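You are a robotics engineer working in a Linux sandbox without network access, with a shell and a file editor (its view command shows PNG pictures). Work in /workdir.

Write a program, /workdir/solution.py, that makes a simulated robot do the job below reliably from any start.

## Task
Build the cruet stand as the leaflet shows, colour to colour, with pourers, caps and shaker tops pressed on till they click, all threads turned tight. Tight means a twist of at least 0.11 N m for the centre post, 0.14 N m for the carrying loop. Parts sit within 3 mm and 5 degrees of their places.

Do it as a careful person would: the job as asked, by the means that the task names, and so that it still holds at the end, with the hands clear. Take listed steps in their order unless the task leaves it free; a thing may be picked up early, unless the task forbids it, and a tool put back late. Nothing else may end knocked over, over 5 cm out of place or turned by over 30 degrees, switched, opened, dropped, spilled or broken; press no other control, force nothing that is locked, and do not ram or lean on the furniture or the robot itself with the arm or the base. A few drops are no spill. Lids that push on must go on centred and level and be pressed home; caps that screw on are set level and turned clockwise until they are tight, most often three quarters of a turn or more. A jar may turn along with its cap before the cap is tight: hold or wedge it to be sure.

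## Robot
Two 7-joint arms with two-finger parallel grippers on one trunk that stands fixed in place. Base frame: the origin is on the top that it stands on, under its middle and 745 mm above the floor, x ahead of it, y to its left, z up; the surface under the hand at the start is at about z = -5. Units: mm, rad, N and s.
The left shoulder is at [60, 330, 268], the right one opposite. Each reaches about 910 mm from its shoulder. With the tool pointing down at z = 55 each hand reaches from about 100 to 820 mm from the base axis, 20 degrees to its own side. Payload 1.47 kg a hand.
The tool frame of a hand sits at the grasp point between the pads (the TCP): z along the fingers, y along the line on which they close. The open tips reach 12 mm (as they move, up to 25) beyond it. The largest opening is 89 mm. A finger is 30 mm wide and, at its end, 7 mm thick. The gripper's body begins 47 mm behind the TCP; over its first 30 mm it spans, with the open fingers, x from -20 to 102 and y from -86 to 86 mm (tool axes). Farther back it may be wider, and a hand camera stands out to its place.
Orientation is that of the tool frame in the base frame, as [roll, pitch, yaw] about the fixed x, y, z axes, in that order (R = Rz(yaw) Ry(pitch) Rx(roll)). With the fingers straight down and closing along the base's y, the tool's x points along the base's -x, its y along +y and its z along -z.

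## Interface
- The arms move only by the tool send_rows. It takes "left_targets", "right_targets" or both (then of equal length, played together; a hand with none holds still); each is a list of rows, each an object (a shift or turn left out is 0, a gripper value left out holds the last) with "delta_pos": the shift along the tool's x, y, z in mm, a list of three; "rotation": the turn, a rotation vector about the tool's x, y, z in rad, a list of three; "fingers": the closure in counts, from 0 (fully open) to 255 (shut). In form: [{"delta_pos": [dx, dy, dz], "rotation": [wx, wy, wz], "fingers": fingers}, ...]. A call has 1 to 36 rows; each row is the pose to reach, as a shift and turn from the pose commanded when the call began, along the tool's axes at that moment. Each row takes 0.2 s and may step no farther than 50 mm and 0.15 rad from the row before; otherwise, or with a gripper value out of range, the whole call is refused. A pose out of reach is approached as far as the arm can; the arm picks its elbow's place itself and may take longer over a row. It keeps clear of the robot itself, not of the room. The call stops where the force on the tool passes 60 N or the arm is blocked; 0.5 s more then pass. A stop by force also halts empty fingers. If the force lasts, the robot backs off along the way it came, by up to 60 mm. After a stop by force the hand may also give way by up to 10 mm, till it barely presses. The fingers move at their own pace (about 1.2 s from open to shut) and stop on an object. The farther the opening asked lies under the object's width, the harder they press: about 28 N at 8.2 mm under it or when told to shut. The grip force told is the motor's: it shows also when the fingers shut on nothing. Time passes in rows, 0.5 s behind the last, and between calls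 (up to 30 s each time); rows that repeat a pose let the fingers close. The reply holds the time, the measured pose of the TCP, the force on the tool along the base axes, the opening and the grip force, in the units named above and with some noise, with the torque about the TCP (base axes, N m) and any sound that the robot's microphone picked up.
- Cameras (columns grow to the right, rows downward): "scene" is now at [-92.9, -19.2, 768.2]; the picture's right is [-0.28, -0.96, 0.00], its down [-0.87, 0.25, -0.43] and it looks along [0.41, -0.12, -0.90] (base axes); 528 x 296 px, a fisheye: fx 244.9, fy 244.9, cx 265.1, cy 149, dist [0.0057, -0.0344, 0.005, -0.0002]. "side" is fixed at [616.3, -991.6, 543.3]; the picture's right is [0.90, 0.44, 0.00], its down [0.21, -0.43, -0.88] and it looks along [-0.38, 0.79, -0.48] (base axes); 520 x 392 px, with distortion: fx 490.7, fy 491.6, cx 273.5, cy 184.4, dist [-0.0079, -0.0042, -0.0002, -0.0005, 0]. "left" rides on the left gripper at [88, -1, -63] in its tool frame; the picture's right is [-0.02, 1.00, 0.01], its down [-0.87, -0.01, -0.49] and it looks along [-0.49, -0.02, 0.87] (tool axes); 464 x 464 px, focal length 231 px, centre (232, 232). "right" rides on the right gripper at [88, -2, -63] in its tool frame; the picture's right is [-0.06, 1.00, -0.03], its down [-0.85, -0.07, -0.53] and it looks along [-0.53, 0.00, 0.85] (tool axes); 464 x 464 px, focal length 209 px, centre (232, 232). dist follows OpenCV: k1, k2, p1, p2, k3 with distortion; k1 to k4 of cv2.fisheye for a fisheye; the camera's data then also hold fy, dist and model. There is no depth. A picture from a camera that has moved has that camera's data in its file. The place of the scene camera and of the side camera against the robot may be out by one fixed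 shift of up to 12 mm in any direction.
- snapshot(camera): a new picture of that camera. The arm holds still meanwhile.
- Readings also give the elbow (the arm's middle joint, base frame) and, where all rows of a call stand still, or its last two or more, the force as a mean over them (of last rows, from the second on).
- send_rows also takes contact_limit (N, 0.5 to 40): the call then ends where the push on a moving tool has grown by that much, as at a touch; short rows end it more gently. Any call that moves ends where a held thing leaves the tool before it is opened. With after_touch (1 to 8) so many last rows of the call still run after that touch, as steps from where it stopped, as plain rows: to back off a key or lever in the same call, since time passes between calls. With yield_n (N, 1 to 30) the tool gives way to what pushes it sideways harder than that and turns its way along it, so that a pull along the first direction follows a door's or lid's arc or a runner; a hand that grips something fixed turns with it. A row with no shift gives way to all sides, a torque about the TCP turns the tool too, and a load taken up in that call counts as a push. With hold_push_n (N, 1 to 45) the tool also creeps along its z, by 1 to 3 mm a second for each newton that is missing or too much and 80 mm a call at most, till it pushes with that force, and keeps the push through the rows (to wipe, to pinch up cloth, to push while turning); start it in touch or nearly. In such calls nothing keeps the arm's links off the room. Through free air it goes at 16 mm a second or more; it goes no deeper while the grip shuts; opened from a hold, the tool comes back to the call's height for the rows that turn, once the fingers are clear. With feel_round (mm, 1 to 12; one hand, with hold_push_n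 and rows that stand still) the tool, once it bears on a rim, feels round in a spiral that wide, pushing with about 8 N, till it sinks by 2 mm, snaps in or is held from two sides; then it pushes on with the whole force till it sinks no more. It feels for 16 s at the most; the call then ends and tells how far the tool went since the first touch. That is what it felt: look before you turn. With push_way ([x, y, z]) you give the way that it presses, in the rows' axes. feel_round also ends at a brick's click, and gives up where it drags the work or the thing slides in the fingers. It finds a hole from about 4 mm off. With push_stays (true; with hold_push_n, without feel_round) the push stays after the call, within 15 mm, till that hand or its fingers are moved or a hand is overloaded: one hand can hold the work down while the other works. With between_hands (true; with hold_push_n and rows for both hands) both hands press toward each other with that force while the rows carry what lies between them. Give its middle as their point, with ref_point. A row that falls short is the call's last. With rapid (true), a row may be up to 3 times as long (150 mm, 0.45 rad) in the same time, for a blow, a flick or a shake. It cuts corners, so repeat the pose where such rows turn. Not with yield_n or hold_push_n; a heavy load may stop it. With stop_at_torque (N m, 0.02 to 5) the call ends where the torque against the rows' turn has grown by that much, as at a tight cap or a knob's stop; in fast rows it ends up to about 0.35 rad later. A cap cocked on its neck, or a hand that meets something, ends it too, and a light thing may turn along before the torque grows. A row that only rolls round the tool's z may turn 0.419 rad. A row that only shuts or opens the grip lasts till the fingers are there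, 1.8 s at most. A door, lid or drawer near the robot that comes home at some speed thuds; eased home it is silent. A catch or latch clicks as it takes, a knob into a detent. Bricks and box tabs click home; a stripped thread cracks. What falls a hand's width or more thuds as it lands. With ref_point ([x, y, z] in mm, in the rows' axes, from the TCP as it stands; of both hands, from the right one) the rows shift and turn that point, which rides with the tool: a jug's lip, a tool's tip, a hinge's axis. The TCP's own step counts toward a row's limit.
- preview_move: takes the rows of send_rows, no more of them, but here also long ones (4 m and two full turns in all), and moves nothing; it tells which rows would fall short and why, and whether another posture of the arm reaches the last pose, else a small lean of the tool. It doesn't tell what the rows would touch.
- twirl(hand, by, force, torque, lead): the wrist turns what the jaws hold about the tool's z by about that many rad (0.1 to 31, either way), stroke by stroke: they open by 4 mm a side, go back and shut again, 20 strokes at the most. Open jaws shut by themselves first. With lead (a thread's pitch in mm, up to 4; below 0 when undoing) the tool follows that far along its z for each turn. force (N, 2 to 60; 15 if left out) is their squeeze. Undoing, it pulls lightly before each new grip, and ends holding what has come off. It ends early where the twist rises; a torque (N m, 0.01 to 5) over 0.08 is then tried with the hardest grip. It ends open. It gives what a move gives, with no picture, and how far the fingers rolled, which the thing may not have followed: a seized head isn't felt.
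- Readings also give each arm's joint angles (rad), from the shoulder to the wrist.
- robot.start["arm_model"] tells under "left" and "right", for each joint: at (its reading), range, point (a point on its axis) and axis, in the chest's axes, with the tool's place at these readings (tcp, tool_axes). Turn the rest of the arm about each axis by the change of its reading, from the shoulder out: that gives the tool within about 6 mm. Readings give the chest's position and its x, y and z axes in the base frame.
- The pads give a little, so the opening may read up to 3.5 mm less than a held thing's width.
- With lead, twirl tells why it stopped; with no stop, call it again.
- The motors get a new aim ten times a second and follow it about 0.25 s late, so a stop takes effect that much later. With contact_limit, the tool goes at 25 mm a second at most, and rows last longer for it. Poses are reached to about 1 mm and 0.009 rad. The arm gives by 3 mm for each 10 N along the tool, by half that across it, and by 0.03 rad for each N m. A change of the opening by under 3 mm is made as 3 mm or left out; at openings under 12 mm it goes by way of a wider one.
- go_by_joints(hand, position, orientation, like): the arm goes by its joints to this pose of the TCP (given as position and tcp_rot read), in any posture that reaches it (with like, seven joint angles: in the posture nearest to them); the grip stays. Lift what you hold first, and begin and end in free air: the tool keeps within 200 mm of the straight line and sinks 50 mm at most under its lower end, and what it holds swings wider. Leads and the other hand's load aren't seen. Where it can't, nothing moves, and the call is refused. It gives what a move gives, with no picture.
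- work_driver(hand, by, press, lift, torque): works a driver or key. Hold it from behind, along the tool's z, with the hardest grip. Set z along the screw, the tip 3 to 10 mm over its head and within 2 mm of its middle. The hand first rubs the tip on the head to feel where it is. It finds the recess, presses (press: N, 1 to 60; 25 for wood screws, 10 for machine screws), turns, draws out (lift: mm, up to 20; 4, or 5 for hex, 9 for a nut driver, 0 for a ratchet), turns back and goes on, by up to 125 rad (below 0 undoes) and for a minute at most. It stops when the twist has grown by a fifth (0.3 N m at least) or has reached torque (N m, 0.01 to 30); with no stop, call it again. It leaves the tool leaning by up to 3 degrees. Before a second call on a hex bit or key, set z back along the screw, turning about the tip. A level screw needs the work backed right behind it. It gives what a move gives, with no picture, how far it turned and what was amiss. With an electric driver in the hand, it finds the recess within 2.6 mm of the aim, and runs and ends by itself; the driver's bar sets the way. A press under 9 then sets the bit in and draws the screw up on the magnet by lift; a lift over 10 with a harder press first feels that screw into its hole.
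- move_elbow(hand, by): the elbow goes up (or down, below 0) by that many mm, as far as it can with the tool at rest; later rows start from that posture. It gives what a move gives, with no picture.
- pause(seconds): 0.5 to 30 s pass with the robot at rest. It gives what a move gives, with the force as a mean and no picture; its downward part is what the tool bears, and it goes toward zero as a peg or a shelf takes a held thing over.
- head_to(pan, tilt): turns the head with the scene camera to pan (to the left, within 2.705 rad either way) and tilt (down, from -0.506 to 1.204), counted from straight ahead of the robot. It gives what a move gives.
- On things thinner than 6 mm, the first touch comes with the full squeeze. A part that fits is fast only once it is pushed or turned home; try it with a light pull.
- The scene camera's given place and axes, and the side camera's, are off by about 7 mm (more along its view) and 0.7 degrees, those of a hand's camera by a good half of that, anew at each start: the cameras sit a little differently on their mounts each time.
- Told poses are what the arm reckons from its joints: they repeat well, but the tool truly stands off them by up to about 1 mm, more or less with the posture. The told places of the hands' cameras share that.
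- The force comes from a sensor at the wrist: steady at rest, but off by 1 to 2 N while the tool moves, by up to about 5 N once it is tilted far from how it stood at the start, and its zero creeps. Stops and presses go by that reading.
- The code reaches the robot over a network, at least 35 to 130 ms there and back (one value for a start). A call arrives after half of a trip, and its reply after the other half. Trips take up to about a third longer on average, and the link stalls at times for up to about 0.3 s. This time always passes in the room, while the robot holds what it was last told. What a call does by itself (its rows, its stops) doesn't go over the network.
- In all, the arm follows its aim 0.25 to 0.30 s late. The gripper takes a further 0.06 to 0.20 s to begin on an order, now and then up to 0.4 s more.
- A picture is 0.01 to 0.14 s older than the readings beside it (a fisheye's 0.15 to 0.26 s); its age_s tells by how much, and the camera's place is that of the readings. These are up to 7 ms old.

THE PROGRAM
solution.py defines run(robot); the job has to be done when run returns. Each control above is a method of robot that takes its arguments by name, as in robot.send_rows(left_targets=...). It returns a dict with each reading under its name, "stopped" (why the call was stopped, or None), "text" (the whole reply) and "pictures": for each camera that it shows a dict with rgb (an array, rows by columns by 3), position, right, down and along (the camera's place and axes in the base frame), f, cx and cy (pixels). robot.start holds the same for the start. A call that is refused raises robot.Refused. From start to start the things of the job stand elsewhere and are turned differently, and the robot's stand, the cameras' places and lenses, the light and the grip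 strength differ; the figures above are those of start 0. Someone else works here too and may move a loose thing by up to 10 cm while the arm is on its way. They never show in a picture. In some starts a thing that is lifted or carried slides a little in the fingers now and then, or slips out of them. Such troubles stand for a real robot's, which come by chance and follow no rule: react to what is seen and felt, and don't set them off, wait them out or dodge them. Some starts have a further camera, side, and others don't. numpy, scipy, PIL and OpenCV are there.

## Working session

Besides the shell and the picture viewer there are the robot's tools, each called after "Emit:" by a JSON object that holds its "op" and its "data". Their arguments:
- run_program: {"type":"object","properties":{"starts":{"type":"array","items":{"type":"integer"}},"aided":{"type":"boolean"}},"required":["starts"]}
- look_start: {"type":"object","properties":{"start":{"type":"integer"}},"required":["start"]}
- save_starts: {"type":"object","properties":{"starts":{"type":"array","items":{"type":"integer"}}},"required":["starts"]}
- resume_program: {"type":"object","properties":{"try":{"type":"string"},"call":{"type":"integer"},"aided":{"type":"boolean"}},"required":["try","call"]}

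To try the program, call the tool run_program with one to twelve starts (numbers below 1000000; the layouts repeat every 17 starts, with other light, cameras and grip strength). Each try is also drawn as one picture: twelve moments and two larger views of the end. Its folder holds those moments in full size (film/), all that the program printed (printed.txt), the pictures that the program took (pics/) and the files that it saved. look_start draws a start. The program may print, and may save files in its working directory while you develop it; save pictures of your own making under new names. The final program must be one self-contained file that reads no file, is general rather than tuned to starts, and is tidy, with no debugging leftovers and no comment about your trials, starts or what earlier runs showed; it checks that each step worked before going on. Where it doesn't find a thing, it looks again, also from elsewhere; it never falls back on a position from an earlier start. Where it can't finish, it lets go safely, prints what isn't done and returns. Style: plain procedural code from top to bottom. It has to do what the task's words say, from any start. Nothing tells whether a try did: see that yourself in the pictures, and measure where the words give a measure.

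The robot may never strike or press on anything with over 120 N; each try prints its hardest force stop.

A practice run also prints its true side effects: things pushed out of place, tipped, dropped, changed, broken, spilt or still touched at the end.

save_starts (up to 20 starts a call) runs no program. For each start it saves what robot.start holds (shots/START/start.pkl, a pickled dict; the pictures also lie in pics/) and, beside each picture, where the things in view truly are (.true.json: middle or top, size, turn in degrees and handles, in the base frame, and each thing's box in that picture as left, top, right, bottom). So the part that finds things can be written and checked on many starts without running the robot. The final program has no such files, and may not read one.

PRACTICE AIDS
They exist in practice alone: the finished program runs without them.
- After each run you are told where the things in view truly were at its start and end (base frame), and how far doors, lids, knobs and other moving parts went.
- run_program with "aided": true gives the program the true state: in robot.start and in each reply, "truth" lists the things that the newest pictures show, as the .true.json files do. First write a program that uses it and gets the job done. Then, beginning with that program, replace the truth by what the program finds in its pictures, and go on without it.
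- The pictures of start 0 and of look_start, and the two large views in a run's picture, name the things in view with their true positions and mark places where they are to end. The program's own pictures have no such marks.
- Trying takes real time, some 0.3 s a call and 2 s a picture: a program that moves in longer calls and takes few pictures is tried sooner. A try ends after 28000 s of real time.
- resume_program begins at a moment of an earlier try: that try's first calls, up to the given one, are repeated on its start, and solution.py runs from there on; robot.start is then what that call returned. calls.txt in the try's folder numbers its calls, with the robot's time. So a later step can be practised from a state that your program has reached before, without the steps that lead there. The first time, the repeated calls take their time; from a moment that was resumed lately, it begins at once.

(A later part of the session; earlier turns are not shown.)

```bash
cd /workdir/dev; cat p3_eye.py p4_shape.py p5_parts.py
```

```text
# ---------------------------------------------------------------- pictures

def camera(view):
    """The place and the axes of a view's camera, corrected by how it sits on its mount."""
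    mount = W['mount'][view['hand']]
    return view['place'] + view['axes'] @ mount[:3], view['axes'] @ Rot.from_rotvec(mount[3:]).as_matrix()


def project(view, X):
    eye, axes = camera(view)
    d = (X - eye) @ axes
    return d[..., :2] / np.maximum(d[..., 2:], 1.0) * view['f'] + view['centre']


def sample(image, pixels):
    """The image's values at the pixels; 0 outside of it."""
    flat = pixels.reshape(-1, 2).astype(np.float32)
    rows = np.pad(flat, ((0, 1000 - len(flat) % 1000), (0, 0))).reshape(-1, 1000, 2)
    values = cv2.remap(image, np.clip(rows, -9, 9000), None, cv2.INTER_LINEAR)
    return values.reshape((-1,) + image.shape[2:])[:len(flat)].reshape(pixels.shape[:-1] + image.shape[2:])


BALL = unit(np.random.default_rng(0).normal(size=(100, 3)))


def cover(view, mask, balls):
    """Clears the mask where the hull of some balls (x, y, z, radius) stands in the picture."""
    eye, axes = camera(view)
    X = (balls[:, None, :3] + balls[:, None, 3:] * BALL).reshape(-1, 3)
    X = X[(X - eye) @ axes[:, 2] > 10]
    if len(X) > 2:
        cv2.fillConvexPoly(mask, cv2.convexHull(project(view, X).astype(np.int32)), 0)


def edge_field(rgb):
    """The edges of a picture as vectors of twice their normal's angle, 1 long where an edge is plain."""
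    level = 8 * (cv2.GaussianBlur(rgb.mean(2), (0, 0), 2)[..., None] + 20)
    gx, gy = cv2.Sobel(rgb, -1, 1, 0) / level, cv2.Sobel(rgb, -1, 0, 1) / level
    field = np.dstack([(gx * gx - gy * gy).mean(2), (2 * gx * gy).mean(2)])
    power = (gx * gx + gy * gy).mean(2)
    return cv2.GaussianBlur(field / (power[..., None] + 0.04 ** 2), (0, 0), 0.7)


def snap(hand):
    """A new view of a hand's camera. Its mask `clear` leaves out what the robot itself hides."""
    reply = W['robot'].snapshot(camera=hand)
    picture = reply['pictures'][hand]
    rgb = cv2.GaussianBlur(np.asarray(picture['rgb'], np.float32), (0, 0), 0.7)
    view = dict(hand=hand, place=np.array(picture['position'], float), f=picture['f'], rgb=rgb,
                axes=Rot.from_matrix(np.c_[picture['right'], picture['down'], picture['along']]).as_matrix(),
                centre=np.array([picture['cx'], picture['cy']]) - 0.5, clear=np.zeros(rgb.shape[:2], np.float32))
    view['clear'][4:-4, 4:-4] = 1
    (p, R), balls = tool_pose(hand), hand_balls(opening(hand))
    for group in (balls[:20], balls[20:40], balls[40:43], balls[43:46], balls[46:64]):
        cover(view, view['clear'], np.c_[group[:, :3] @ R.T + p, 1.25 * group[:, 3] + 1])
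    view['edges'] = edges = edge_field(rgb)
    view['corners'] = cv2.GaussianBlur(np.linalg.norm(edges, axis=2), (0, 0), 6) - np.linalg.norm(cv2.GaussianBlur(edges, (0, 0), 6), axis=2)
    view['albedo'] = rgb / (2 * cv2.medianBlur(rgb.mean(2).astype(np.uint8), 101)[..., None].astype(np.float32) + 1)
    keep(view, picture, reply.get('truth'))  # DEV
    return view


# For each colour: its hue and how far that may stray (degrees), and the saturation at which it begins.
HUES = dict(blue=(220, 25, 0.3), orange=(22, 11, 0.4), green=(132, 25, 0.25), yellow=(46, 11, 0.4), red=(1, 12, 0.4))


def likeness(rgb, colour):
    """How well pixels (1 is white) match a colour, from 0 to 1."""
    hue, saturation, value = cv2.cvtColor(np.float32(rgb).reshape(1, -1, 3), cv2.COLOR_RGB2HSV)[0].T
    if colour == 'black':
        match = np.clip((0.5 - value) / 0.2, 0, 1) * np.clip((0.6 - saturation) / 0.25, 0, 1)
    else:
        middle, stray, least = HUES[colour]
        match = np.exp(-0.5 * (((hue - middle + 180) % 360 - 180) / stray) ** 2) * np.clip((saturation - least) / 0.2, 0, 1)
    return match.reshape(np.shape(rgb)[:-1])


# ---------------------------------------------------------------- shapes

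def solid(profile, at=(0, 0, 0), axis=UP):
    """A turned body. Its profile is a polygon of (radius, height), counterclockwise."""
    profile = np.array(profile, float)
    mask = np.zeros((int(4 * profile[:, 1].max()) + 9, int(4 * profile[:, 0].max()) + 5), np.uint8)
    cv2.fillPoly(mask, [np.round((profile + [0, 1]) * 64).astype(np.int32)], 1, shift=4)
    return dict(profile=profile, at=np.array(at, float), axis=np.array(axis, float), mask=cv2.erode(mask, np.ones((3, 3))) > 0)


def tube(inner, outer, height, **place):
    return solid([(inner, 0), (outer, 0), (outer, height), (inner, height)], **place)


def inside(shape, X):
    hit = np.zeros(X.shape[:-1], bool)
    for s in shape:
        d = X - s['at']
        z = d @ s['axis']
        r = np.sqrt(np.maximum((d * d).sum(-1) - z * z, 0))
        rows, columns = s['mask'].shape
        hit |= s['mask'][np.clip(np.round(4 * z + 4).astype(int), 0, rows - 1), np.minimum(np.round(4 * r).astype(int), columns - 1)]
    return hit


def contours(s, eye):
    """Points on the rims and on the sides of a turned body as seen from eye, with their tangents."""
    a, profile = s['axis'], s['profile']
    height = (eye - s['at']) @ a
    u = eye - s['at'] - height * a + 1e-6
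    distance, u = np.linalg.norm(u), unit(u)
    v = np.cross(a, u)
    sides = np.roll(profile, -1, 0) - profile
    normals = unit(np.c_[sides[:, 1], -sides[:, 0]])
    points, tangents = [], []
    for i, ((r, z), (dr, dz)) in enumerate(zip(profile, sides)):
        angle = (np.arange(int(2 * r)) + 0.5) * 2 * np.pi / max(int(2 * r), 1)
        faces = [(distance * np.cos(angle) - r) * n[0] + (height - z) * n[1] > 0 for n in (normals[i - 1], normals[i])]
        angle = angle[(faces[0] != faces[1]) | (faces[0] & (normals[i - 1] @ normals[i] < 0.5))]
        out = np.cos(angle)[:, None] * u + np.sin(angle)[:, None] * v
        points.append(r * out + z * a)
        tangents.append(np.cross(a, out))
        cosine = (r + (height - z) * dr / dz) / distance if dz and r else 1
        for sign in (-1, 1) if abs(cosine) < 1 else ():
            out = cosine * u + sign * np.sqrt(1 - cosine ** 2) * v
            count = int(np.hypot(dr, dz) / 3 + 0.5)
            t = (np.arange(count)[:, None] + 0.5) / max(count, 1)
            points.append((r + t * dr) * out + (z + t * dz) * a)
            tangents.append(np.tile(unit(dr * out + dz * a), (count, 1)))
    return np.vstack(points) + s['at'], np.vstack(tangents)


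def outline(shape, eye):
    """The edges of a shape that show from eye: points, tangents, and which lie against the background."""
    X, T = (np.vstack(rows) for rows in zip(*(contours(s, eye) for s in shape)))
    ray, steps = unit(eye - X)[:, None], np.r_[1:12, 12:60:2, 60:150:5][:, None]
    shown = ~inside(shape, X[:, None] + ray * steps).any(1)
    X, T, ray = X[shown], T[shown], ray[shown]
    across = 0.8 * unit(np.cross(T, ray[:, 0]))
    behind = [inside(shape, Y[:, None] + ray * np.r_[-steps, [[0]], steps]).any(1) for Y in (X + across, X - across)]
    return X, T, behind[0] != behind[1]


def find_edges(view, image, X, T, reach):
    """For outline points: how a shift moves each across its edge, the way to that edge, and a weight."""
    across = unit(np.cross(T, camera(view)[0] - X))
    pixel = project(view, X)
    normal = unit(project(view, X + 0.1 * T) - pixel) @ [[0, 1], [-1, 0]]
    gain = ((project(view, X + 0.1 * across) - pixel) * normal).sum(1) * 10
    t = np.arange(-reach - 1, reach + 1.01, 0.25)
    values = sample(image, pixel[:, None] + normal[:, None] * t[:, None])
    slope, t = np.linalg.norm(values[:, 6:] - values[:, :-6], axis=2), t[3:-3]
    peak = np.argmax(slope * np.exp(-0.5 * (t / reach) ** 2), 1)
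    top = slope[np.arange(len(X)), peak]
    share = np.maximum(slope - 0.6 * top[:, None], 0) * (np.abs(t - t[peak, None]) < 1.3) + 1e-9
    weight = top ** 2 / (top ** 2 + 100) * (sample(view['clear'], pixel) > 0.99)
    return across * gain[:, None], (share * t).sum(1) / share.sum(1), weight


def fit(shape, p, R, views, spread, grey=1.0, mount_spread=1e-4, reaches=(4, 3, 2, 1.5, 1.5)):
    """Moves a shape till its outline lies on the edges in the views; also gives the share that does.

    spread tells how far it may shift along, and turn about, the base's axes. grey is the weight of
    brightness against colour. With mount_spread 1 the cameras' mounts are fitted along with it."""
    images = [view['rgb'] - (1 - grey) * view['rgb'].mean(2, keepdims=True) for view in views]
    stiffness = 0.25 / np.r_[spread, mount_spread * np.tile([4, 4, 5, 0.008, 0.008, 0.008], 2)] ** 2
    moved, share = np.r_[np.zeros(6), W['mount']['left'], W['mount']['right']] * (mount_spread == 1), 0.0
    for reach in reaches:
        rows, ways, weights, counts = [], [], [], []
        for view, image in zip(views, images):
            eye = camera(view)[0]
            X, T, outer = outline(shape, (eye - p) @ R)
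            X, T = X @ R.T + p, T @ R.T
            shift, way, weight = find_edges(view, image, X, T, reach)
            mounts = [np.hstack([shift @ view['axes'], np.cross(X - eye, shift) @ view['axes']]) * -(view['hand'] == hand) for hand in HANDS]
            rows.append(np.hstack([shift, np.cross(X - p, shift)] + mounts))
            ways.append(way)
            weights.append(weight * np.where(outer, 1, 0.4))
            counts.append(outer & (weight > 0))
        J, way, weight, counted = np.vstack(rows), np.hstack(ways), np.hstack(weights), np.hstack(counts)
        step = np.zeros(18)
        for _ in range(6):
            trust = weight / (1 + ((way - J @ step) / (0.35 * reach)) ** 2)
            step = np.linalg.solve(J.T @ (J * trust[:, None]) + np.diag(stiffness), J.T @ (trust * way) - stiffness * moved)
        moved += step
        p, R, share = p + step[:3], Rot.from_rotvec(step[3:6]).as_matrix() @ R, trust[counted].sum() / (counted.sum() + 10)
        W['mount']['left'] += step[6:12]
        W['mount']['right'] += step[12:]
    return p, R, share


# ---------------------------------------------------------------- the parts

# The wells, counterclockwise round the base. The first lies 30 degrees left of the board's x.
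COLOURS = ('blue', 'black', 'orange', 'green', 'yellow', 'red')
CRUETS, SHAKERS = ('black', 'blue', 'red', 'yellow'), ('green', 'orange')
WELLS = {colour: 60 * heading(np.radians(30 + 60 * k)) for k, colour in enumerate(COLOURS)}
BOTTLES, SMALL = ('cruet', 'shaker'), ('pourer', 'cap', 'top')
LYING, OVER = np.pi / 2, np.pi

# Each kind stands on z = 0 of its own frame. middle: the height of the point that it is sought by;
# rests: its tilt, and that point's height over the ground, in the ways that it can rest;
# paint: the radius and the heights at which it shows its colour; period: the turn after which it looks the same.
KINDS = dict(
    base=dict(shape=[tube(0, 25.4, 0.6, at=WELLS[colour] - 0.6 * UP) for colour in HUES], middle=0, period=2 * np.pi),
    plate=dict(shape=[tube(6.5, 14, 12)] + [tube(21.5, 25.5, 3.5, at=at) for at in WELLS.values()],
               radius=85.5, height=12, middle=6, rests=[(0, 14), (0, 7)], period=np.pi / 3, bulk=[(85.5, 0, 4), (14, 4, 12)]),
    cruet=dict(shape=[solid([(0, 0), (19.7, 0), (19.7, 74), (10.5, 88), (10.5, 102), (7.5, 102), (7.5, 88), (0, 88)])],
               radius=20, height=102, middle=70, rests=[(0, 70), (LYING, 20)], paint=(20, 40, 58),
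               bulk=[(20, 0, 77), (15.5, 77, 85), (10.5, 85, 102)]),
    shaker=dict(shape=[solid([(0, 0), (20, 0), (20, 67), (17.5, 70), (17.5, 78), (13.5, 78), (13.5, 68), (0, 68)])],
                radius=20, height=78, middle=65, rests=[(0, 65), (LYING, 20)], paint=(20, 38, 57)),
    top=dict(shape=[solid([(0, 9), (18, 9), (18, 0), (21.3, 0), (21.3, 11), (18.5, 13), (0, 13)])],
             radius=21.3, height=13, middle=6.5, rests=[(0, 6.5), (LYING, 21.3), (OVER, 6.5)], paint=(12, 13, 13)),
    loop=dict(shape=[tube(0, 13, 14), solid([(18 + 2.4 * np.cos(a), 2.4 + 2.4 * np.sin(a)) for a in np.arange(8) * np.pi / 4],
                                           at=(-2.4, 0, 34.5), axis=(1, 0, 0))],
              radius=20.5, height=55, middle=17, rests=[(1.81, 11.2), (0, 17)], period=np.pi, bulk=[(13, 0, 19), (20.5, 19, 55)]),
    post=dict(shape=[solid([(0, 0), (13.5, 0), (13.5, 4), (9, 4), (9, 33), (6, 33), (6, 133), (3, 133), (3, 143), (0, 143)])],
              radius=13.5, height=143, middle=30, rests=[(0, 30), (1.63, 11.7)], bulk=[(13.5, 0, 4), (9, 4, 33), (6, 33, 143)]),
    sleeve=dict(shape=[tube(6.7, 11.5, 89)], radius=11.5, height=89, middle=80, rests=[(0, 80), (LYING, 11.5)]),
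    pourer=dict(shape=[solid([(0, 0), (6, 0), (7, 2), (7, 10), (12.3, 10), (12.3, 20), (3.7, 20), (3.7, 31), (2.3, 39), (0, 39)])],
                radius=12.3, height=39, middle=15, rests=[(LYING, 12.3), (0, 15)], paint=(10, 14, 16),
                bulk=[(7, 0, 10), (12.3, 10, 20), (4, 20, 39)]),
    cap=dict(shape=[solid([(0, 19), (4.2, 19), (4.2, 2.5), (6.2, 0), (9.1, 0), (9.35, 21.3), (7.8, 22.8), (0, 22.8)])],
             radius=9.5, height=23, middle=11.5, rests=[(LYING, 9.5), (0, 11.5), (OVER, 11.5)], paint=(8, 8, 15)))

PARTS = ['post', 'plate', 'sleeve', 'loop'] + [f'{colour} {kind}' for kind, colours in (
    ('cruet', CRUETS), ('shaker', SHAKERS), ('pourer', CRUETS), ('cap', CRUETS), ('top', SHAKERS)) for colour in colours]


def kind_of(name):
    return name.split()[-1]


def colour_of(name):
    return name.split()[0]


def middle_of(name):
    part = W['parts'][name]
    return part['p'] + KINDS[kind_of(name)]['middle'] * part['R'][:, 2]


def part_blocks(name):
    part, kind = W['parts'][name], KINDS[kind_of(name)]
    return [block(part['p'] + (low + high) / 2 * part['R'][:, 2], [0, 0, (high - low) / 2], radius, part['R'])
            for radius, low, high in kind.get('bulk', [(kind['radius'], 0, kind['height'])])]


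def part_balls(name):
    """Balls round a part, in its own frame."""
    kind = KINDS[kind_of(name)]
    if name == 'plate':
        return np.array([[*(r * heading(a) + 4 * UP), 12] for r in (40, 76) for a in np.arange(0, 6.2, 17 / r)])
    return np.array([[0, 0, z, kind['radius'] + 2] for z in np.linspace(6, kind['height'] - 6, int(kind['height'] / 12))])


# ---------------------------------------------------------------- the board

BOARD_TOP, BOARD_THICKNESS = -16.6, 8.0


def on_board(X):
    """Points given in the board's frame, whose origin is the base's middle at the height of the wells' rims."""
    p, R = W['board']
    return np.asarray(X, float) @ R.T + p


def board_block(low, high, radius=0.0):
    low, high = np.array(low, float), np.array(high, float)
    return block(on_board((low + high) / 2 + BOARD_TOP * UP), (high - low) / 2, radius, W['board'][1])


def ground(X):
    """The points of the board or of the table under X."""
    top = W['board'][0][2] + BOARD_TOP
    X = X * [1, 1, 0] + top * UP
    return X - BOARD_THICKNESS * UP * (block_distance(board_block([-132, -451, -8], [234, 451, 0]), X) > 0.5)[..., None]


def grid(middle, half_x, half_y, step):
    x, y = (np.arange(-(half // step), half // step + 1) * step for half in (half_x, half_y))
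    return np.stack(np.meshgrid(x, y, 0.0, indexing='ij'), -1)[:, :, 0] + middle


# ---------------------------------------------------------------- finding parts in pictures

@lru_cache(maxsize=None)
def sketch(kind, toward):
    """Some points of a kind's outline as seen from a direction, and second ones a little along its edges."""
    X, T, outer = outline(KINDS[kind]['shape'], KINDS[kind]['middle'] * UP + 280 * unit(toward))
    order = np.r_[np.arange(len(X)), np.flatnonzero(outer)]
    pick = order[np.linspace(0, len(order) - 1, 40 if kind in SMALL else 70).astype(int)]
    return np.stack([X[pick], X[pick] + 0.3 * T[pick]])


def match(kind, middles, R, views):
    """How well a kind's outline lies on the views' edges, for many places of its middle."""
    total, weight = np.zeros(len(middles)), np.full(len(middles), 0.1)
    for view in views:
        toward = (camera(view)[0] - middles) @ R
        worth = sample(np.maximum(view['clear'], kind in ('base', 'plate')), project(view, middles))
        worth = worth * np.minimum(250 ** 2 / (toward ** 2).sum(1), 2)
        near = worth > 0.25
        if not near.any():
            continue
        toward, spin = unit(toward[near]), 1.0
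        if 'period' not in KINDS[kind]:
            spin = np.exp(1j * bearing(toward.T))[:, None, None]
            toward = np.c_[np.hypot(toward[:, 0], toward[:, 1]), 0 * toward[:, 1], toward[:, 2]]
        steps = np.round(toward * (4 if 'period' in KINDS[kind] else 16))
        _, first, which = np.unique(steps @ [1, 40, 1600], return_index=True, return_inverse=True)
        X = np.stack([sketch(kind, tuple(steps[i])) for i in first])[which]
        flat = (X[..., 0] + 1j * X[..., 1]) * spin
        X = np.stack([flat.real, flat.imag, X[..., 2] - KINDS[kind]['middle']], -1)
        pixels = project(view, (X.reshape(-1, 3) @ R.T).reshape(X.shape) + middles[near, None, None])
        dx, dy = np.moveaxis(pixels[:, 1] - pixels[:, 0], -1, 0)
        (cosine, sine), clear = np.moveaxis(sample(view['edges'], pixels[:, 0]), -1, 0), sample(view['clear'], pixels[:, 0])
        total[near] -= worth[near] * (clear * (cosine * (dx * dx - dy * dy) + sine * 2 * dx * dy) / (dx * dx + dy * dy + 1e-12)).mean(1)
        weight[near] += worth[near] * clear.mean(1)
    return total / weight


def promise(name, X, views):
    """How much the views suggest a part's middle at each point, by colour or by a wealth of edges."""
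    total, weight = 0, 0.3
    for view in views:
        pixels = project(view, X)
        worth = sample(view['clear'], pixels) * np.minimum(400 ** 2 / ((X - camera(view)[0]) ** 2).sum(1), 3)
        if kind_of(name) in SMALL:
            cue = cv2.GaussianBlur(likeness(view['albedo'], colour_of(name)), (0, 0), 2.5) * np.sqrt(view['corners'] + 0.01)
        elif kind_of(name) in BOTTLES:
            cue = cv2.GaussianBlur(np.minimum(view['albedo'].min(2), 0.8), (0, 0), 4)
        else:
            cue = view['corners']
        total, weight = total + worth * np.sqrt(sample(cue, pixels).clip(0)), weight + worth
    return total / weight


def tint(kind, p, R, views):
    """The colour of a part in a pose, with 1 for white."""
    radius, low, high = KINDS[kind]['paint']
    total, weight = np.full(3, 1e-4), 1e-4
    for view in views:
        toward = camera(view)[0] - p - high * R[:, 2]
        side = unit(toward) - (unit(toward) @ R[:, 2]) * R[:, 2]
        ring = p + radius * np.array([turn(R[:, 2], a) @ unit(side) for a in np.linspace(-0.9, 0.9, 7)])
        pixels = project(view, ring + np.linspace(low, high, 7)[:, None, None] * R[:, 2])
        worth, colours = 1e5 * sample(view['clear'], pixels).min() / (toward @ toward), sample(view['albedo'], pixels)
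        if kind in BOTTLES:
            # A label is judged against the white body under it, and by its darker parts, which bear no print.
            below = project(view, ring + 24 * R[:, 2])
            colours = (colours / (sample(view['albedo'], below) + 0.01)).reshape(-1, 3)
            colours = colours[np.argsort(colours.min(1))[:25]]
            worth *= (side @ side) ** 2 * sample(view['clear'], below).min()
        total, weight = total + worth * np.median(colours.reshape(-1, 3), 0), weight + worth
    return total / weight


def label_colour(kind, rgb):
    """The colour, of those that a kind of bottle has, that is nearest to a label's."""
    hue, saturation, value = cv2.cvtColor(np.float32([[rgb]]), cv2.COLOR_RGB2HSV)[0, 0]
    if kind == 'cruet' and value < 0.58:
        return 'black'
    colours = SHAKERS if kind == 'shaker' else CRUETS[1:]
    return min(colours, key=lambda colour: abs(wrap(np.radians(hue - HUES[colour][0])))) if saturation > 0.15 else None


def outline_merit(kind, p, R, views):
    return match(kind, p[None] + KINDS[kind]['middle'] * R[:, 2], R, views)[0]


def merit(name, p, R, views):
    """How well the views show a part in a pose, by its outline and its colour."""
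    kind, share = kind_of(name), 1.0
    if 'paint' in KINDS[kind]:
        rgb = tint(kind, p, R, views)
        share = 0.4 + 0.6 * min(1, 2 * likeness(rgb, colour_of(name)))
        if kind in BOTTLES and label_colour(kind, rgb) == colour_of(name):
            share = max(share, 0.88)
    return share * outline_merit(kind, p, R, views)


def best_poses(name, middles, axes, views, count):
    """The distinct poses, of all with these middles and axes, in which a part matches best: (merit, p, R)."""
    kind, best = kind_of(name), []
    scores = np.array([match(kind, middles, R, views) for R in axes])
    while len(best) < count and scores.max() > -1:
        k, i = np.unravel_index(scores.argmax(), scores.shape)
        p = middles[i] - KINDS[kind]['middle'] * axes[k][:, 2]
        best.append((merit(name, p, axes[k], views), p, axes[k]))
        scores[:, np.linalg.norm(middles - middles[i], axis=1) < 18] = -1
    return best


def likely_middles(name, middles, views):
    """Those of many points that are worth matching: for a small part the ones round the peaks of its promise."""
    worth, near = promise(name, middles, views), []
    order = np.argsort(-worth)
    if kind_of(name) not in SMALL:
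        return middles[order[:1500]]
    middles = left = middles[order[:4000]]
    while len(left) and len(near) < 16:
        near.append(middles[np.linalg.norm(middles - left[0], axis=1) < 9])
        left = left[np.linalg.norm(left - left[0], axis=1) > 15]
    return np.vstack(near)


def search(name, places, views, count=3, lift=0):
    """The poses in which a part matches best, resting lift over the ground at any of the places: (merit, p, R), best first."""
    kind, info, found = kind_of(name), KINDS[kind_of(name)], []
    for tilt, height in info['rests']:
        middles = ground(places) + (height + lift) * UP
        middles = likely_middles(name, middles, views) if len(middles) > 400 else middles
        period = 2 * np.pi if np.sin(tilt) > 0.3 else info.get('period', 0.01)
        step = 8 / max(info['radius'], info['middle'], info['height'] - info['middle'], 24)
        axes = [turn(UP, yaw) @ turn([0, 1, 0], tilt) for yaw in np.linspace(0, period, int(period / step) + 1, endpoint=False)]
        for _, p, R in best_poses(name, middles, axes, views, count):
            near = grid(p + info['middle'] * R[:, 2], 2.4, 2.4, 1.2).reshape(-1, 3)
            found += best_poses(name, near, [turn(UP, k * step / 3) @ R for k in (0, 1, -1)[:len(axes)]], views, 1)
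        found.sort(key=lambda f: -f[0])
        if info['height'] > 50 and found[0][0] > 0.4:
            break
    return found[:count]


def block_balls(b):
    """Points whose hull is a block."""
    ring = np.array([heading(a) for a in np.arange(0.2, 6.28, 0.39)])
    X = np.vstack([np.sign(ring) * b['half'] + b['radius'] * ring + z * UP for z in (-b['half'][2], b['half'][2])])
    return np.c_[X @ b['axes'].T + b['middle'], np.full(len(X), 2.0)]


def without(views, blocks):
    """Copies of the views in which the blocks are masked out."""
    views = [dict(view, clear=view['clear'].copy()) for view in views]
    for view in views:
        for b in blocks:
            cover(view, view['clear'], block_balls(b))
    return views
```

```bash
cd /workdir/dev; cat p6_survey.py
```

```text
# ---------------------------------------------------------------- what stands around

def ground_blocks():
    """The table and the board, with the board's nests, pegs and strips."""
    blocks = [board_block([-900, -900, -100], [900, 900, -BOARD_THICKNESS]), board_block([-132, -451, -20], [234, 451, 0]),
              board_block([62, 289, 0], [218, 301, 8]), board_block([115, 199, 0], [165, 211, 8])]
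    blocks += [board_block([x, y, 0], [x, y, 9], 13) for x, y in ((-75, 255), (-75, 190), (-70, -270), (-70, -335))]
    return blocks + [board_block([x, y, 0], [x, y, 15], 5) for x, y in ((55, -145), (140, 265))]


def standing_blocks(but=()):
    """All that stands on the table or beside it, but for some parts."""
    held = [grip['name'] for grip in W['held'].values()]
    parts = [b for name in W['parts'] if name not in but and name not in held for b in part_blocks(name)]
    return robot_blocks() + W['fixtures'] + [block(W['base'][0] - 10 * UP, [0, 0, 10], 92)] + parts


def obstacles(but=()):
    if 'board' not in W:
        return robot_blocks() + [block([400, 0, 0], [600, 900, 170])]
    walls = [board_block([-1500, 745, -800], [1500, 900, 1500]), block([-500, 0, 0], [120, 2000, 1500])]
    return ground_blocks() + standing_blocks(but) + walls + W['unseen']


def held_balls(hand):
    if hand not in W['held']:
        return np.zeros((0, 4))
    grip = W['held'][hand]
    balls = part_balls(grip['name'])
    return np.c_[balls[:, :3] @ grip['R'].T + grip['p'], balls[:, 3]]


# ---------------------------------------------------------------- looking

CAMERA_AT, CAMERA_RAY = np.array([88.0, 0, -63]), np.array([-np.sin(0.35), 0, np.cos(0.35)])


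def nearer_hand(X):
    return 'left' if X[1] > 0 else 'right'


def look(hand, target, distance, wish, but=()):
    """A view of a point from about a distance, or None. wish(way to the camera, tool axes) rates the poses."""
    if not park(other_hand(hand)):
        return None
    R = np.array([tool_axes(yaw, tilt) for tilt in (-0.75, -0.55, -0.35, -0.15, 0.1, 0.35, 0.7, 0.95, 1.15)
                  for yaw in np.arange(12) * np.pi / 6] * 3)
    farther = np.repeat([1, 1.25, 1.6], len(R) // 3)
    way = -R @ CAMERA_RAY
    p = target + distance * farther[:, None] * way - R @ CAMERA_AT
    blocks = obstacles()
    gap = tool_gaps(p, R, np.vstack([hand_balls(89), held_balls(hand), [45, 0, -30, 30], [0, 0, -15, 25]]), blocks).min(1)
    sight = gaps(target + way[:, None] * np.linspace(25, distance, 14)[:, None], np.zeros(14), standing_blocks(but)).min(1)
    cost = wish(way, R) + 5 * (farther - 1) + 0.3 * np.clip(12 - sight, 0, 16) + np.where(gap > 18, 0, np.inf)
    for some in np.array_split(np.argsort(cost)[:np.isfinite(cost).sum()], [30, 100]):
        if len(some):
            q, strain = find_postures(hand, p[some, None], R[some, None], blocks, joints(hand))
            total = cost[some] + strain + 0.4 * np.abs(q - joints(hand)).max(1)
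            for k in np.argsort(total)[:3]:
                if np.isfinite(total[k]) and travel(hand, q[k]):
                    set_opening(hand, opening(hand) if hand in W['held'] else 89)
                    return snap(hand)
    return None


def look_round(hand, target, distance, count, but=(), slant=0.6, views=()):
    """Adds views of a point, each from a new direction, slant off the vertical."""
    views = list(views)
    for _ in range(count):
        had = [unit(camera(view)[0] - target) for view in views]
        view = look(hand, target, distance, lambda way, R: 8 * (np.arccos(way[:, 2].clip(0, 1)) - slant) ** 2
                    + sum(12 * np.maximum(way @ other - 0.6, 0) for other in had), but)
        views += [view] if view else []
    return views


# ---------------------------------------------------------------- the survey

RIMS = KINDS['base']['shape']


def blend(X, views, cue):
    """The mean over the views of a cue (a function of a view's pixels) at each point."""
    total, weight = 0, 0.3
    for view in views:
        pixels = project(view, X)
        clear = sample(view['clear'], pixels)
        total, weight = total + clear * cue(sample(view['rgb'], pixels) / (2 * np.median(view['rgb'][::8, ::8]))), weight + clear
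    return total / weight


def find_base(views):
    """The base's rough pose, from the colours of its wells: (score, p, R)."""
    X, best = grid([380, 0, 18], 400, 600, 4), (0, None, None)
    maps = {colour: blend(X, views, lambda rgb: likeness(rgb, colour)) for colour in HUES}
    spots = {colour: cv2.GaussianBlur(m, (0, 0), 3) - cv2.GaussianBlur(m, (0, 0), 9) for colour, m in maps.items()}
    for yaw in np.arange(0, 6.28, 0.08):
        R = turn(UP, yaw)
        score = sum(np.sqrt(np.roll(spots[c], -np.round(R @ WELLS[c] / 4)[:2].astype(int), (0, 1)).clip(0)) for c in HUES)
        if score.max() > best[0]:
            best = (score.max(), X.reshape(-1, 3)[score.argmax()], R)
    return best


def calibrate():
    """Finds the base, and from many views of it how each camera sits on its hand. Gives those views."""
    views, score = [], 0
    for roll in (1.5, 0.0, -1.5):
        for hand, inward in zip(HANDS, (-roll, roll)) if score < 2.4 else ():
            q = np.r_[W['park'][hand][:6], inward]
            if travel(hand, q) or park(other_hand(hand)) and travel(hand, q):
                views.append(snap(hand))
                score, p, R = find_base(views)
    log('base', score, p)  # DEV
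    if score < 1.8:
        return []
    W['board'] = W['base'] = fit(RIMS, p, R, views, [20, 20, 3, 1e-4, 1e-4, 0.3], 0.1, 1, (5, 4, 3, 2))[:2]
    W['unseen'] = [board_block([-250, -700, 0], [400, 700, 150]), board_block([325, -350, 0], [600, 350, 265])]
    choose_parks(p[1])
    for hand in HANDS:
        ahead = bearing(p - W['arm'][hand]['point'][0])
        for yaw, tilt, distance in ((2.1, -0.35, 250), (0.5, -0.35, 250), (0.3, 0.95, 330), (-1.0, 0.35, 270), (-2.1, -0.35, 250)):
            wanted = tool_axes(ahead + yaw, tilt)
            view = look(hand, W['base'][0], distance, lambda way, R: 6 * (3 - (R * wanted).sum((1, 2))))
            views += [view] if view else []
    p, R, share = fit(RIMS, *W['base'], views, [20, 20, 10, 1e-4, 1e-4, 0.3], 0.1, 1, (9, 7, 5, 3, 2, 1.5, 1.5))
    log('calibrated', p, np.degrees(bearing(R[:, 0])), share, *[W['mount'][h] * [1, 1, 1, 200, 200, 200] for h in HANDS])  # DEV
    W['board'] = W['base'] = (p, R)
    return views if share > 0.3 else []


def find_fixtures(views):
    """The leaflet, which leans back behind the board, and any other large pale thing on the table."""
    slope, foot = turn([0, 1, 0], -np.radians(60)), np.array([243, 0, BOARD_TOP - BOARD_THICKNESS])
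    sheet = on_board(grid([70, 0, 0], 60, 480, 4) @ slope.T + foot)
    pale = blend(sheet, views, lambda rgb: rgb.min(-1) / (rgb.max(-1) + 0.01) * np.minimum(rgb.min(-1), 0.6)).mean(0)
    y = 4 * np.convolve(pale, np.ones(105), 'same').argmax() - 480
    W['fixtures'] = [block(on_board(slope @ [155, y, -10] + foot), [155, 214, 13], 0, W['board'][1] @ slope),
                     board_block([250, y - 214, -8], [450, y + 214, -4]), board_block([380, y - 135, -8], [450, y + 135, 200])]
    places = grid([50, -30, BOARD_TOP + 10], 330, 650, 8)
    pale = blend(on_board(places), without(views, standing_blocks()), lambda rgb: (rgb[..., 1] > 0.58) & (rgb[..., 0] > 0.92 * rgb[..., 1]))
    pale = (cv2.blur(np.float32(pale), (7, 7)) > 0.75) & (ground(on_board(places))[..., 2] < W['board'][0][2] + BOARD_TOP - 1)
    count, labels = cv2.connectedComponents(pale.astype(np.uint8))
    for X in (places[labels == label] for label in range(1, count)):
        if len(X) > 25:
            W['fixtures'].append(board_block([*X.min(0)[:2], -8], [*X.max(0)[:2], 25]))
            log('pale', X.min(0), X.max(0))  # DEV
    log('leaflet', y)  # DEV


def free_places(places, but=()):
    places = places.reshape(-1, 3)
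    for b in standing_blocks(but):
        places = places[block_distance(b, ground(places) + 10 * UP) > 4]
    return places


def find_parts(places, views):
    """Looks for the parts over the places. The plain ones are taken first; what is found is no false match for the next."""
    for least in (0.38, 0.1):
        for kind in ('plate', 'shaker', 'cruet', 'top', 'cap', 'pourer', 'loop', 'post', 'sleeve'):
            for name in (name for name in PARTS if kind_of(name) == kind and name not in W['parts']):
                found = search(name, free_places(places), without(views, standing_blocks()), 6 if kind in BOTTLES else 4)
                score, p, R = found[0]
                log('found', name, score, p, R[:, 2], [round(float(f[0]), 2) for f in found[1:]])  # DEV
                if score > least:
                    W['parts'][name] = dict(p=p, R=R)


def scan_table(lean=np.zeros(3)):
    """Views of the whole table, from above or from the side that lean gives."""
    views = []
    for x, y in ((150, -220), (170, -450), (-110, -470), (-150, -200), (-150, 200), (-110, 450), (150, 450), (150, 220)):
        target = on_board([x, y, BOARD_TOP])
        for hand in (nearer_hand(target), other_hand(nearer_hand(target))):
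            view = look(hand, target, 290, lambda way, R: 20 * (1 - way @ unit(UP + lean)))
            if view:
                views.append(view)
                break
    return views


def table_places():
    return on_board(grid([40, -20, 0], 340, 640, 3.5))


def survey():
    views = calibrate()
    if not views:
        return False
    views += scan_table()
    W['board'] = W['base'] = fit(RIMS, *W['base'], views, [20, 20, 10, 1e-4, 1e-4, 0.3], 0.1, 1, (2, 1.5, 1.5))[:2]
    log('calibrated', W['base'][0], *[W['mount'][h] * [1, 1, 1, 200, 200, 200] for h in HANDS])  # DEV
    find_fixtures(views)
    find_parts(table_places(), views[2:])
    W['unseen'] = []
    for hand in (other_hand(nearer_hand(W['base'][0])), nearer_hand(W['base'][0])):
        views += look_round(hand, W['base'][0], 140, 2)
    W['board'] = W['base'] = fit(RIMS, *W['base'], without(views, [b for name in W['parts'] for b in part_blocks(name)]), [20, 20, 10, 1e-4, 1e-4, 0.3], 0.1, 1, (3, 2, 1.5, 1.5))[:2]
    log('calibrated', W['base'][0], *[W['mount'][h] * [1, 1, 1, 200, 200, 200] for h in HANDS])  # DEV
    return True
```

```bash
cd /workdir/dev; cat p7_grip.py
```

```text
# ---------------------------------------------------------------- planning a grip

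# For each kind: the height at which it is taken, its width there, how far the tips go past that point,
# and the tool's leans against its axis (degrees; below 0 the camera's side is lowered) with their costs.
SMALL_LEANS = {0: 0, -20: 0, -35: 0.5, -45: 0, -60: 0.7, -75: 2.5, 60: 2, 75: 2.5, 90: 4}
BOTTLE_LEANS = {-20: 0, -30: 0.3, -45: 1, -60: 3, 60: 3, 75: 4, 85: 5}
GRIPS = dict(post=(106, 12, 20, {0: 0, -45: 5, -60: 6}), plate=(2, 29.2, 6.5, {0: 0, -10: 3}),
             sleeve=(72, 23, 14, {0: 0, -20: 0.7, 20: 0.7, -45: 3, -60: 4}),
             loop=(10, 26, 3.5, {-45: 0.3, -52: 0, -60: 0, -68: 1.5, -76: 4}),
             cruet=(64, 39.4, 13, BOTTLE_LEANS), shaker=(57, 40, 12, BOTTLE_LEANS),
             pourer=(17, 24.6, 8, SMALL_LEANS), cap=(16, 19, 7, SMALL_LEANS), top=(7, 42.6, 6, {-15: 0, -20: 0.5, -27: 2, -45: 6}))
RING_GRIP = (34.5, 41, 9, {0: 0, -20: 1})


def grip_for(name):
    """A loop that stands is taken by its ring, as the ground leaves no room beside its hub."""
    return RING_GRIP if name == 'loop' and W['parts'][name]['R'][2, 2] > 0.7 else GRIPS[kind_of(name)]


def way_back(kind):
    """How far the tool has to stand back from its grip to be clear of the part."""
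    height, _, depth, _ = GRIPS[kind]
    return 35 if kind == 'loop' else max(35, KINDS[kind]['height'] - height + depth + 14)


def path_gaps(p, R, width, blocks):
    """The least free space of the fingers and of the rest of the hand on paths (paths x places) of the tool."""
    gap = tool_gaps(p.reshape(-1, 3), np.repeat(R, p.shape[1], 0), hand_balls(width), blocks).reshape(*p.shape[:2], -1).min(1)
    return gap[:, :FINGER_BALLS].min(1), gap[:, FINGER_BALLS:].min(1)


def gap_cost(fingers, body):
    return np.where((fingers > 0.5) & (body > 3), 0.4 * np.maximum(6 - fingers, 0) + 0.2 * np.maximum(15 - body, 0), np.inf)


def reach_cost(hand, p, R, cost, most, coming_from):
    """Adds the arm's cost to those of the cheapest paths; gives the postures at their starts, too."""
    q, total = np.zeros((len(p), 7)), np.full(len(p), np.inf)
    some = np.argsort(cost)[:min(most, np.isfinite(cost).sum())]
    if len(some):
        q[some], total[some] = find_postures(hand, p[some], np.repeat(R[some, None], p.shape[1], 1), obstacles(), coming_from)
    return q, total + cost


def ways_to_take(name, skew, any_way):
    """Grips that are free to take a part as it rests: paths of the tool (approach, grip, lifted), axes, openings, costs.

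    skew turns the grips about the upright; a quarter turn takes a lying part by its ends. With any_way,
    a lying part may also be taken such that it can't be stood up."""
    kind, part, info = kind_of(name), W['parts'][name], KINDS[kind_of(name)]
    height, width, depth, leans = grip_for(name)
    frame, rows = part['R'], []
    if 'period' not in info:
        frame = turn(UP, bearing(frame[:, 2])) @ turn([0, 1, 0], np.arccos(np.clip(frame[2, 2], -1, 1)))
    if skew or frame[2, 2] < -0.7:
        height = info['height'] / 2 if kind in SMALL else height
        width = np.cos(skew) * width + abs(np.sin(skew)) * (info['height'] if abs(skew) > 1 else 25)
    if frame[2, 2] < -0.7:
        leans = {-135: 1, 135: 0, 150: 0.5}
    elif any_way and frame[2, 2] < 0.7:
        leans = {**leans, -100: 4, 100: 4, -125: 5, 125: 5}
    for lean, cost in leans.items():
        for spin in np.arange(0, 6.28, info.get('period', np.pi / 12)):
            R = turn(UP, skew) @ frame @ tool_axes(spin, np.radians(lean))
            # The plate is taken through two neighbouring rings; upright, the hand has the hub on its camera's side.
            point = height * UP + (52 if lean else -52) * (kind == 'plate') * heading(spin)
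            # Pads that lie across a cap have to end above its rim, or they would land on the pourer.
            point += 6.5 * UP * (kind == 'cap' and 55 < abs(lean) < 80 and not skew)
            # A small part is held by the pads' lower corners, and the loop's hub so that they miss its ring.
            aside = 11.5 * np.sign(lean) if kind == 'loop' and abs(lean) > 30 else 14 * R[2, 0] * R[2, 2] * (kind in SMALL)
            on_pad = [aside, 0, tip_reach(width) - depth]
            if R[2, 2] < -0.45 and abs(R[2, 1]) < 0.55:
                rows.append((part['p'] + frame @ point - R @ on_pad, R, cost + 6 * abs(R[2, 1]), lean))
    at, R, cost, lean = (np.array(column * 2) for column in zip(*rows))
    play = np.repeat([12.0, 7.0], len(rows))
    p = at[:, None] + np.stack([-way_back(kind) * R[:, :, 2], -12 * R[:, :, 2], 0 * at, 0 * at + 40 * UP], 1)
    for half in (play == 12, play == 7):
        low = half.copy()
        for _ in range(9):
            low[low] = np.minimum(*(path_gaps(p[low, 2:3], R[low], width + extra, ground_blocks())[0] for extra in (0, play[half][0]))) < 1.5
            if not low.any():
                break
            p[low] += UP
        short = (p[half, 2, 2] - at[half, 2]) * -R[half, 2, 2] / max(depth, 6)
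        fingers, body = path_gaps(p[half], R[half], width + play[half][0], standing_blocks([name]))
        body = np.minimum(body, path_gaps(p[half], R[half], width + play[half][0], obstacles([name]))[1])
        cost[half] += gap_cost(fingers, body) + np.where(low[half] | (short > 0.65), np.inf, 6 * short ** 2)
    for missed_p, missed_R in W['missed']:
        cost += 5 * (np.linalg.norm(at - missed_p, axis=1) < 20) * np.exp(4 * ((R * missed_R).sum((1, 2)) - 3))
    return p, R, width + play, cost + 1.5 * (play == 7), lean


def grip_on(name, p, R):
    """How a part sits in the hand once the fingers shut on it in a pose: the pads square it and centre it."""
    kind, part = kind_of(name), W['parts'][name]
    axis = R.T @ part['R'][:, 2]
    by_ends = abs(axis[1]) > 0.8
    height, width = (KINDS[kind]['height'] / 2, KINDS[kind]['height']) if by_ends else grip_for(name)[:2]
    axes = Rot.from_rotvec(np.cross(axis, unit(axis * ([0, 1, 0] if by_ends else [1, 0, 1])))).as_matrix() @ R.T @ part['R']
    return dict(name=name, p=((part['p'] - p) @ R + height * axis) * [1, 0, 1] - height * axes[:, 2], R=axes, width=width)


def ways_to_put(hand, grip, goals, rise, coming_from):
    """For goals (p, R) of a gripped part: the postures rise above them, and the costs."""
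    R = np.array([goal_R @ grip['R'].T for _, goal_R in goals])
    at = np.array([goal_p for goal_p, _ in goals]) - R @ grip['p']
    p = np.stack([at + rise * UP, at + rise / 2 * UP, at, at - way_back(kind_of(grip['name'])) * R[:, :, 2]], 1)
    fingers, body = path_gaps(p, R, grip['width'] + 8, obstacles([grip['name']]))
    drop = np.array([goal_p[2] - goals[0][0][2] for goal_p, _ in goals])
    return reach_cost(hand, p, R, gap_cost(fingers, body) + 0.45 * drop, 24, coming_from)


def plan_grip(name, first, goals, rise, any_way=False):
    """The cheapest way to take a part such that the same hand, best the one given first, can set it to one of the goals."""
    best = dict(hand=first, cost=np.inf)
    for skew in (0, 0.4, -0.4, np.pi / 2, -np.pi / 2) if any_way and kind_of(name) in ('pourer', 'cap') else (0,):
        if best['cost'] < 7:
            break
        p, R, width, cost, lean = ways_to_take(name, skew, any_way)
        for hand in (first, other_hand(first)):
            q, total = reach_cost(hand, p, R, cost + 1.0 * (hand != first) + 2 * (skew != 0) + 2 * (abs(skew) > 1), 48, joints(hand))
            for k in sorted((np.argmin(np.where(lean == value, total, np.inf)) for value in set(lean[np.isfinite(total)])), key=total.item):
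                if total[k] < best['cost']:
                    whole = total[k] + ways_to_put(hand, grip_on(name, p[k, 2], R[k]), goals, rise, q[k])[1].min()
                    if whole < best['cost']:
                        best = dict(hand=hand, path=p[k], R=R[k], q=q[k], width=width[k], cost=whole)
                        best['note'] = (hand, int(lean[k]), round(skew, 1), round(float(cost[k]), 1), round(float(total[k]), 1), round(float(whole), 1))  # DEV
    log('grip', name, best.get('note'), best.get('q'))  # DEV
    return best


def spare_goals(name, goals, rise, rest=0):
    """Poses in which a part rests in one of its ways on a free spot of the board, from where it is easily taken to the goals."""
    info, part, best = KINDS[kind_of(name)], W['parts'][name], (np.inf, None)
    tilt, height = info['rests'][rest]
    places = on_board(grid([50, 0, BOARD_TOP + height], 130, 400, 25)).reshape(-1, 3)
    room = np.min([block_distance(b, places) + (60 if b['half'][2] < 14 and b['radius'] < 30 else 0)
                   for b in standing_blocks([name]) + ground_blocks()[2:]], axis=0)
    worth = np.minimum(room, 125) - 0.06 * np.linalg.norm(places - [400, 0, 0], axis=1)
    for _ in range(3):
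        place = places[worth.argmax()]
        worth[np.linalg.norm(places - place, axis=1) < 90] = -np.inf
        for yaw in bearing(W['arm'][nearer_hand(place)]['point'][0] - place) + np.array([0, 0.9, -0.9, 1.8, -1.8]):
            if best[0] > 5:
                R = turn(UP, yaw) @ turn([0, 1, 0], tilt)
                W['parts'][name] = dict(p=place - info['middle'] * R[:, 2], R=R)
                best = min(best, (plan_grip(name, nearer_hand(place), goals, rise)['cost'], W['parts'][name]), key=lambda b: b[0])
    W['parts'][name] = part
    drops = () if best[1] is None else (1, 4, 7, 11) if kind_of(name) in SMALL else (1,)
    return [goal for drop in drops for goal in upright_goals(best[1]['p'] + drop * UP, info.get('period', np.pi / 12), best[1]['R'])]


def upright_goals(p, period=np.pi / 12, R=np.eye(3)):
    return [(p, R @ turn(UP, yaw)) for yaw in np.arange(0, 6.28, period)]


# ---------------------------------------------------------------- measuring and taking

def fit_part(name, p, R, views, loose=False):
    """Refines a part's pose: (merit, p, R). Unless loose, one that rests on a flat foot or a straight side keeps its tilt."""
    kind = kind_of(name)
    tilt = 0.2 if loose or kind in ('plate', 'pourer', 'loop') else 0.002
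    grey = 0.3 if kind in SMALL and colour_of(name) != 'black' else 1.0
    p, R, _ = fit(KINDS[kind]['shape'], p, R, views, [8, 8, 0.6 + 20 * tilt, tilt, tilt, 0.3], grey)
    return merit(name, p, R, views), p, R


def locate(name, middle, views):
    """A part's pose near a point: (merit, p, R). If it doesn't plainly rest on the ground, it may on an edge or on another thing."""
    places = grid(middle, 14, 14, 1.5).reshape(-1, 3)
    best = fit_part(name, *search(name, places, views, 1)[0][1:], views)
    if best[0] < 0.48:
        _, p, R = max((search(name, places, views, 1, lift)[0] for lift in (-8, -4, 0, 4, 8, 14)), key=lambda f: f[0])
        other = fit_part(name, p, R, views, True)
        best = other if other[0] > best[0] + 0.06 else best
    return best


def hole_shows(p, R, views):
    """Over 0 if a cap's hole is at its lower end: an open end is shaded unevenly, a closed one evenly."""
    disc, shifts = (grid([0, 0, 0], half, half, step).reshape(-1, 3) for half, step in ((5.5, 0.5), (1.5, 1.5)))
    disc, total = disc[np.linalg.norm(disc, axis=1) < 5.5], 0
    for view in views:
        for end, sign in ((p, 1), (p + KINDS['cap']['height'] * R[:, 2], -1)):
            facing = -sign * R[:, 2] @ unit(camera(view)[0] - end)
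            if facing > 0.25:
                grey = sample(cv2.GaussianBlur(view['rgb'].mean(2), (0, 0), 1), project(view, (disc[:, None] + shifts) @ R.T + end))
                uneven = (grey - (disc + UP) @ np.linalg.lstsq(disc + UP, grey, rcond=None)[0]).std(0) / (grey.mean(0) + 10)
                total += sign * facing ** 2 * np.log(uneven.min() / 0.04 + 0.01)
                log('   end', sign, facing, 100 * uneven.min())  # DEV
    return total


def measure(hand, name):
    """Looks at a part from close by and corrects its pose. False if it isn't where it was."""
    kind, middle, axis = kind_of(name), middle_of(name), W['parts'][name]['R'][:, 2]
    distance = dict(plate=230, post=230, cruet=180, shaker=170, sleeve=160).get(kind, 150)
    ends = (1, -1) if kind == 'cap' and abs(axis[2]) < 0.7 else ()
    views = [look(hand, middle, 105, lambda way, R: 25 * (1 - way @ unit(end * axis + 0.6 * UP)), [name]) for end in ends]
    views = [view for view in views if view]
    views = look_round(hand, middle, distance, 2 + (kind in ('post', 'cap')) - len(views), [name], views=views)
    if not views:
        return False
    score, p, R = locate(name, middle, views)
    if kind == 'cap' and hole_shows(p, R, views) < 0:
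        score, p, R = fit_part(name, p + KINDS[kind]['height'] * R[:, 2], R * [1, -1, -1], views)
    log('measured', name, 0.0, score, 0.0, p, R[:, 2], p + KINDS[kind]['middle'] * R[:, 2] - middle, [v['n'] for v in views])  # DEV
    if score < 0.33:
        return False
    W['parts'][name] = dict(p=p, R=R)
    return True


def find_again(name):
    """Looks for a part that isn't where it was: first round that place, then all over the table from several sides."""
    last, tried = ground(middle_of(name) if name in W['parts'] else W['base'][0]), []
    for lean in (None, [0, 0, 0], [0.2, 0.6, 0], [0.2, -0.6, 0]):
        W['parts'].pop(name, None)
        W['unseen'] = [block(last, [0, 0, KINDS[kind_of(name)]['height']], 900)]
        views = scan_table(np.array(lean)) if lean else look_round(nearer_hand(last), last, 240, 3, slant=0.4)
        W['unseen'] = []
        places = free_places(table_places() if lean else grid(last, 150, 150, 3))
        for score, p, R in search(name, places, without(views, standing_blocks()), 6)[:3] if views else ():
            log('again', name, lean, score, p)  # DEV
            W['parts'][name] = dict(p=p, R=R)
            if score > 0.22 + 0.15 * any(np.linalg.norm(middle_of(name) - place) < 15 for place in tried):
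                tried.append(middle_of(name))
                if measure(nearer_hand(p), name):
                    return True
    W['parts'].pop(name, None)
    return False


def holds(hand):
    return abs(opening(hand) + 1 - W['held'][hand]['width']) < 4.5


def take(name, plan):
    """Picks a part up as planned. False if it has gone, or if the grip fails."""
    hand, part, (above, _, at, lifted) = plan['hand'], W['parts'][name], plan['path']
    set_opening(hand, plan['width'])
    W['missed'].append((at, plan['R']))
    if not (park(other_hand(hand)) and travel(hand, plan['q'])):
        return False
    score = match(kind_of(name), grid(middle_of(name), 4, 4, 1).reshape(-1, 3), part['R'], [snap(hand)]).max()
    log('still there', name, score)  # DEV
    if score < 0.22:
        return False
    # The plate's rings are so thin that the tips go down till they touch what it rests on.
    deeper = max(at[2] - tip_reach(plan['width']) - part['p'][2] + 4, 0) if name == 'plate' else 0
    if feel_to(hand, at - deeper * UP, plan['R'], 5) < 3 + deeper:
        set_opening(hand, 0)
        W['held'][hand] = grip_on(name, *tool_pose(hand))
        if holds(hand):
            slide(hand, lifted, step=20)
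        if holds(hand):
            W['missed'].pop()
            return True
        log('NOTE grip failed', opening(hand))  # DEV
        del W['held'][hand]
        set_opening(hand, plan['width'] + 6)
    else:  # DEV
        log('NOTE blocked', np.linalg.norm(tool_pose(hand)[0] - at))  # DEV
    slide(hand, above + max(tool_pose(hand)[0][2] - at[2], 0) * UP, step=20)
    return False


def check_grip(hand):
    """Looks whether the held part has slid down in the fingers, and allows for that."""
    grip, view, (p, R) = W['held'][hand], snap(hand), tool_pose(hand)
    kind = kind_of(grip['name'])
    middle = grip['p'] + KINDS[kind]['middle'] * grip['R'][:, 2]
    # How far off the part is hardly shows, so that is left free.
    down, ray = unit(-R[2] * [1, 0, 1]), unit(middle - CAMERA_AT)
    shifts = grid([3, 0, 0], 7, 8, 0.5).reshape(-1, 3)[:, :2]
    scores = match(kind, middle + shifts @ [down, ray], grip['R'], [dict(view, place=(view['place'] - p) @ R, axes=R.T @ view['axes'])])
    slid = shifts[np.argmax(scores - 0.002 * (shifts ** 2).sum(1)), 0]
    log('in hand', grip['name'], slid, scores.max())  # DEV
    if slid > 2 and abs(down @ ray) < 0.92:
        grip['p'] = grip['p'] + slid * down


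def held_pose(hand):
    p, R = tool_pose(hand)
    return p + R @ W['held'][hand]['p'], R @ W['held'][hand]['R']


def bring(hand, goals, rise):
    """Carries the held part to rise above the best of the goals. Gives that goal, or None."""
    q, cost = ways_to_put(hand, W['held'][hand], goals, rise, joints(hand))
    for k in np.argsort(cost)[:4]:
        if np.isfinite(cost[k]) and holds(hand) and travel(hand, q[k]) and holds(hand):
            return goals[k]
    return None


def tool_for(hand, p, R):
    """The tool's pose that puts the held part in a pose."""
    axes = R @ W['held'][hand]['R'].T
    return p - axes @ W['held'][hand]['p'], axes


def draw_off(hand, width, way):
    set_opening(hand, width)
    p, R = W['aim'][hand]
    slide(hand, p - way * R[:, 2], step=20)


def let_go(hand):
    """Opens the fingers a little and draws them off the part."""
    p, R = held_pose(hand)
    grip = W['held'].pop(hand)
    W['parts'][grip['name']] = dict(p=p, R=R)
    draw_off(hand, grip['width'] + 8, way_back(kind_of(grip['name'])))


def put_down(hand, goals):
    """Sets the held part down at the best of the goals, or else under the hand. One that has slipped out is noted as lost."""
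    goal = bring(hand, goals, 30) if goals and holds(hand) else None
    if holds(hand):
        p, R = tool_for(hand, *goal) if goal else (ground(tool_pose(hand)[0]), tool_pose(hand)[1])
        feel_to(hand, p - UP, R, 4, 3.0)
        let_go(hand)
    else:
        p, R = held_pose(hand)
        W['parts'][W['held'].pop(hand)['name']] = dict(p=ground(p), R=np.eye(3), lost=True)
```

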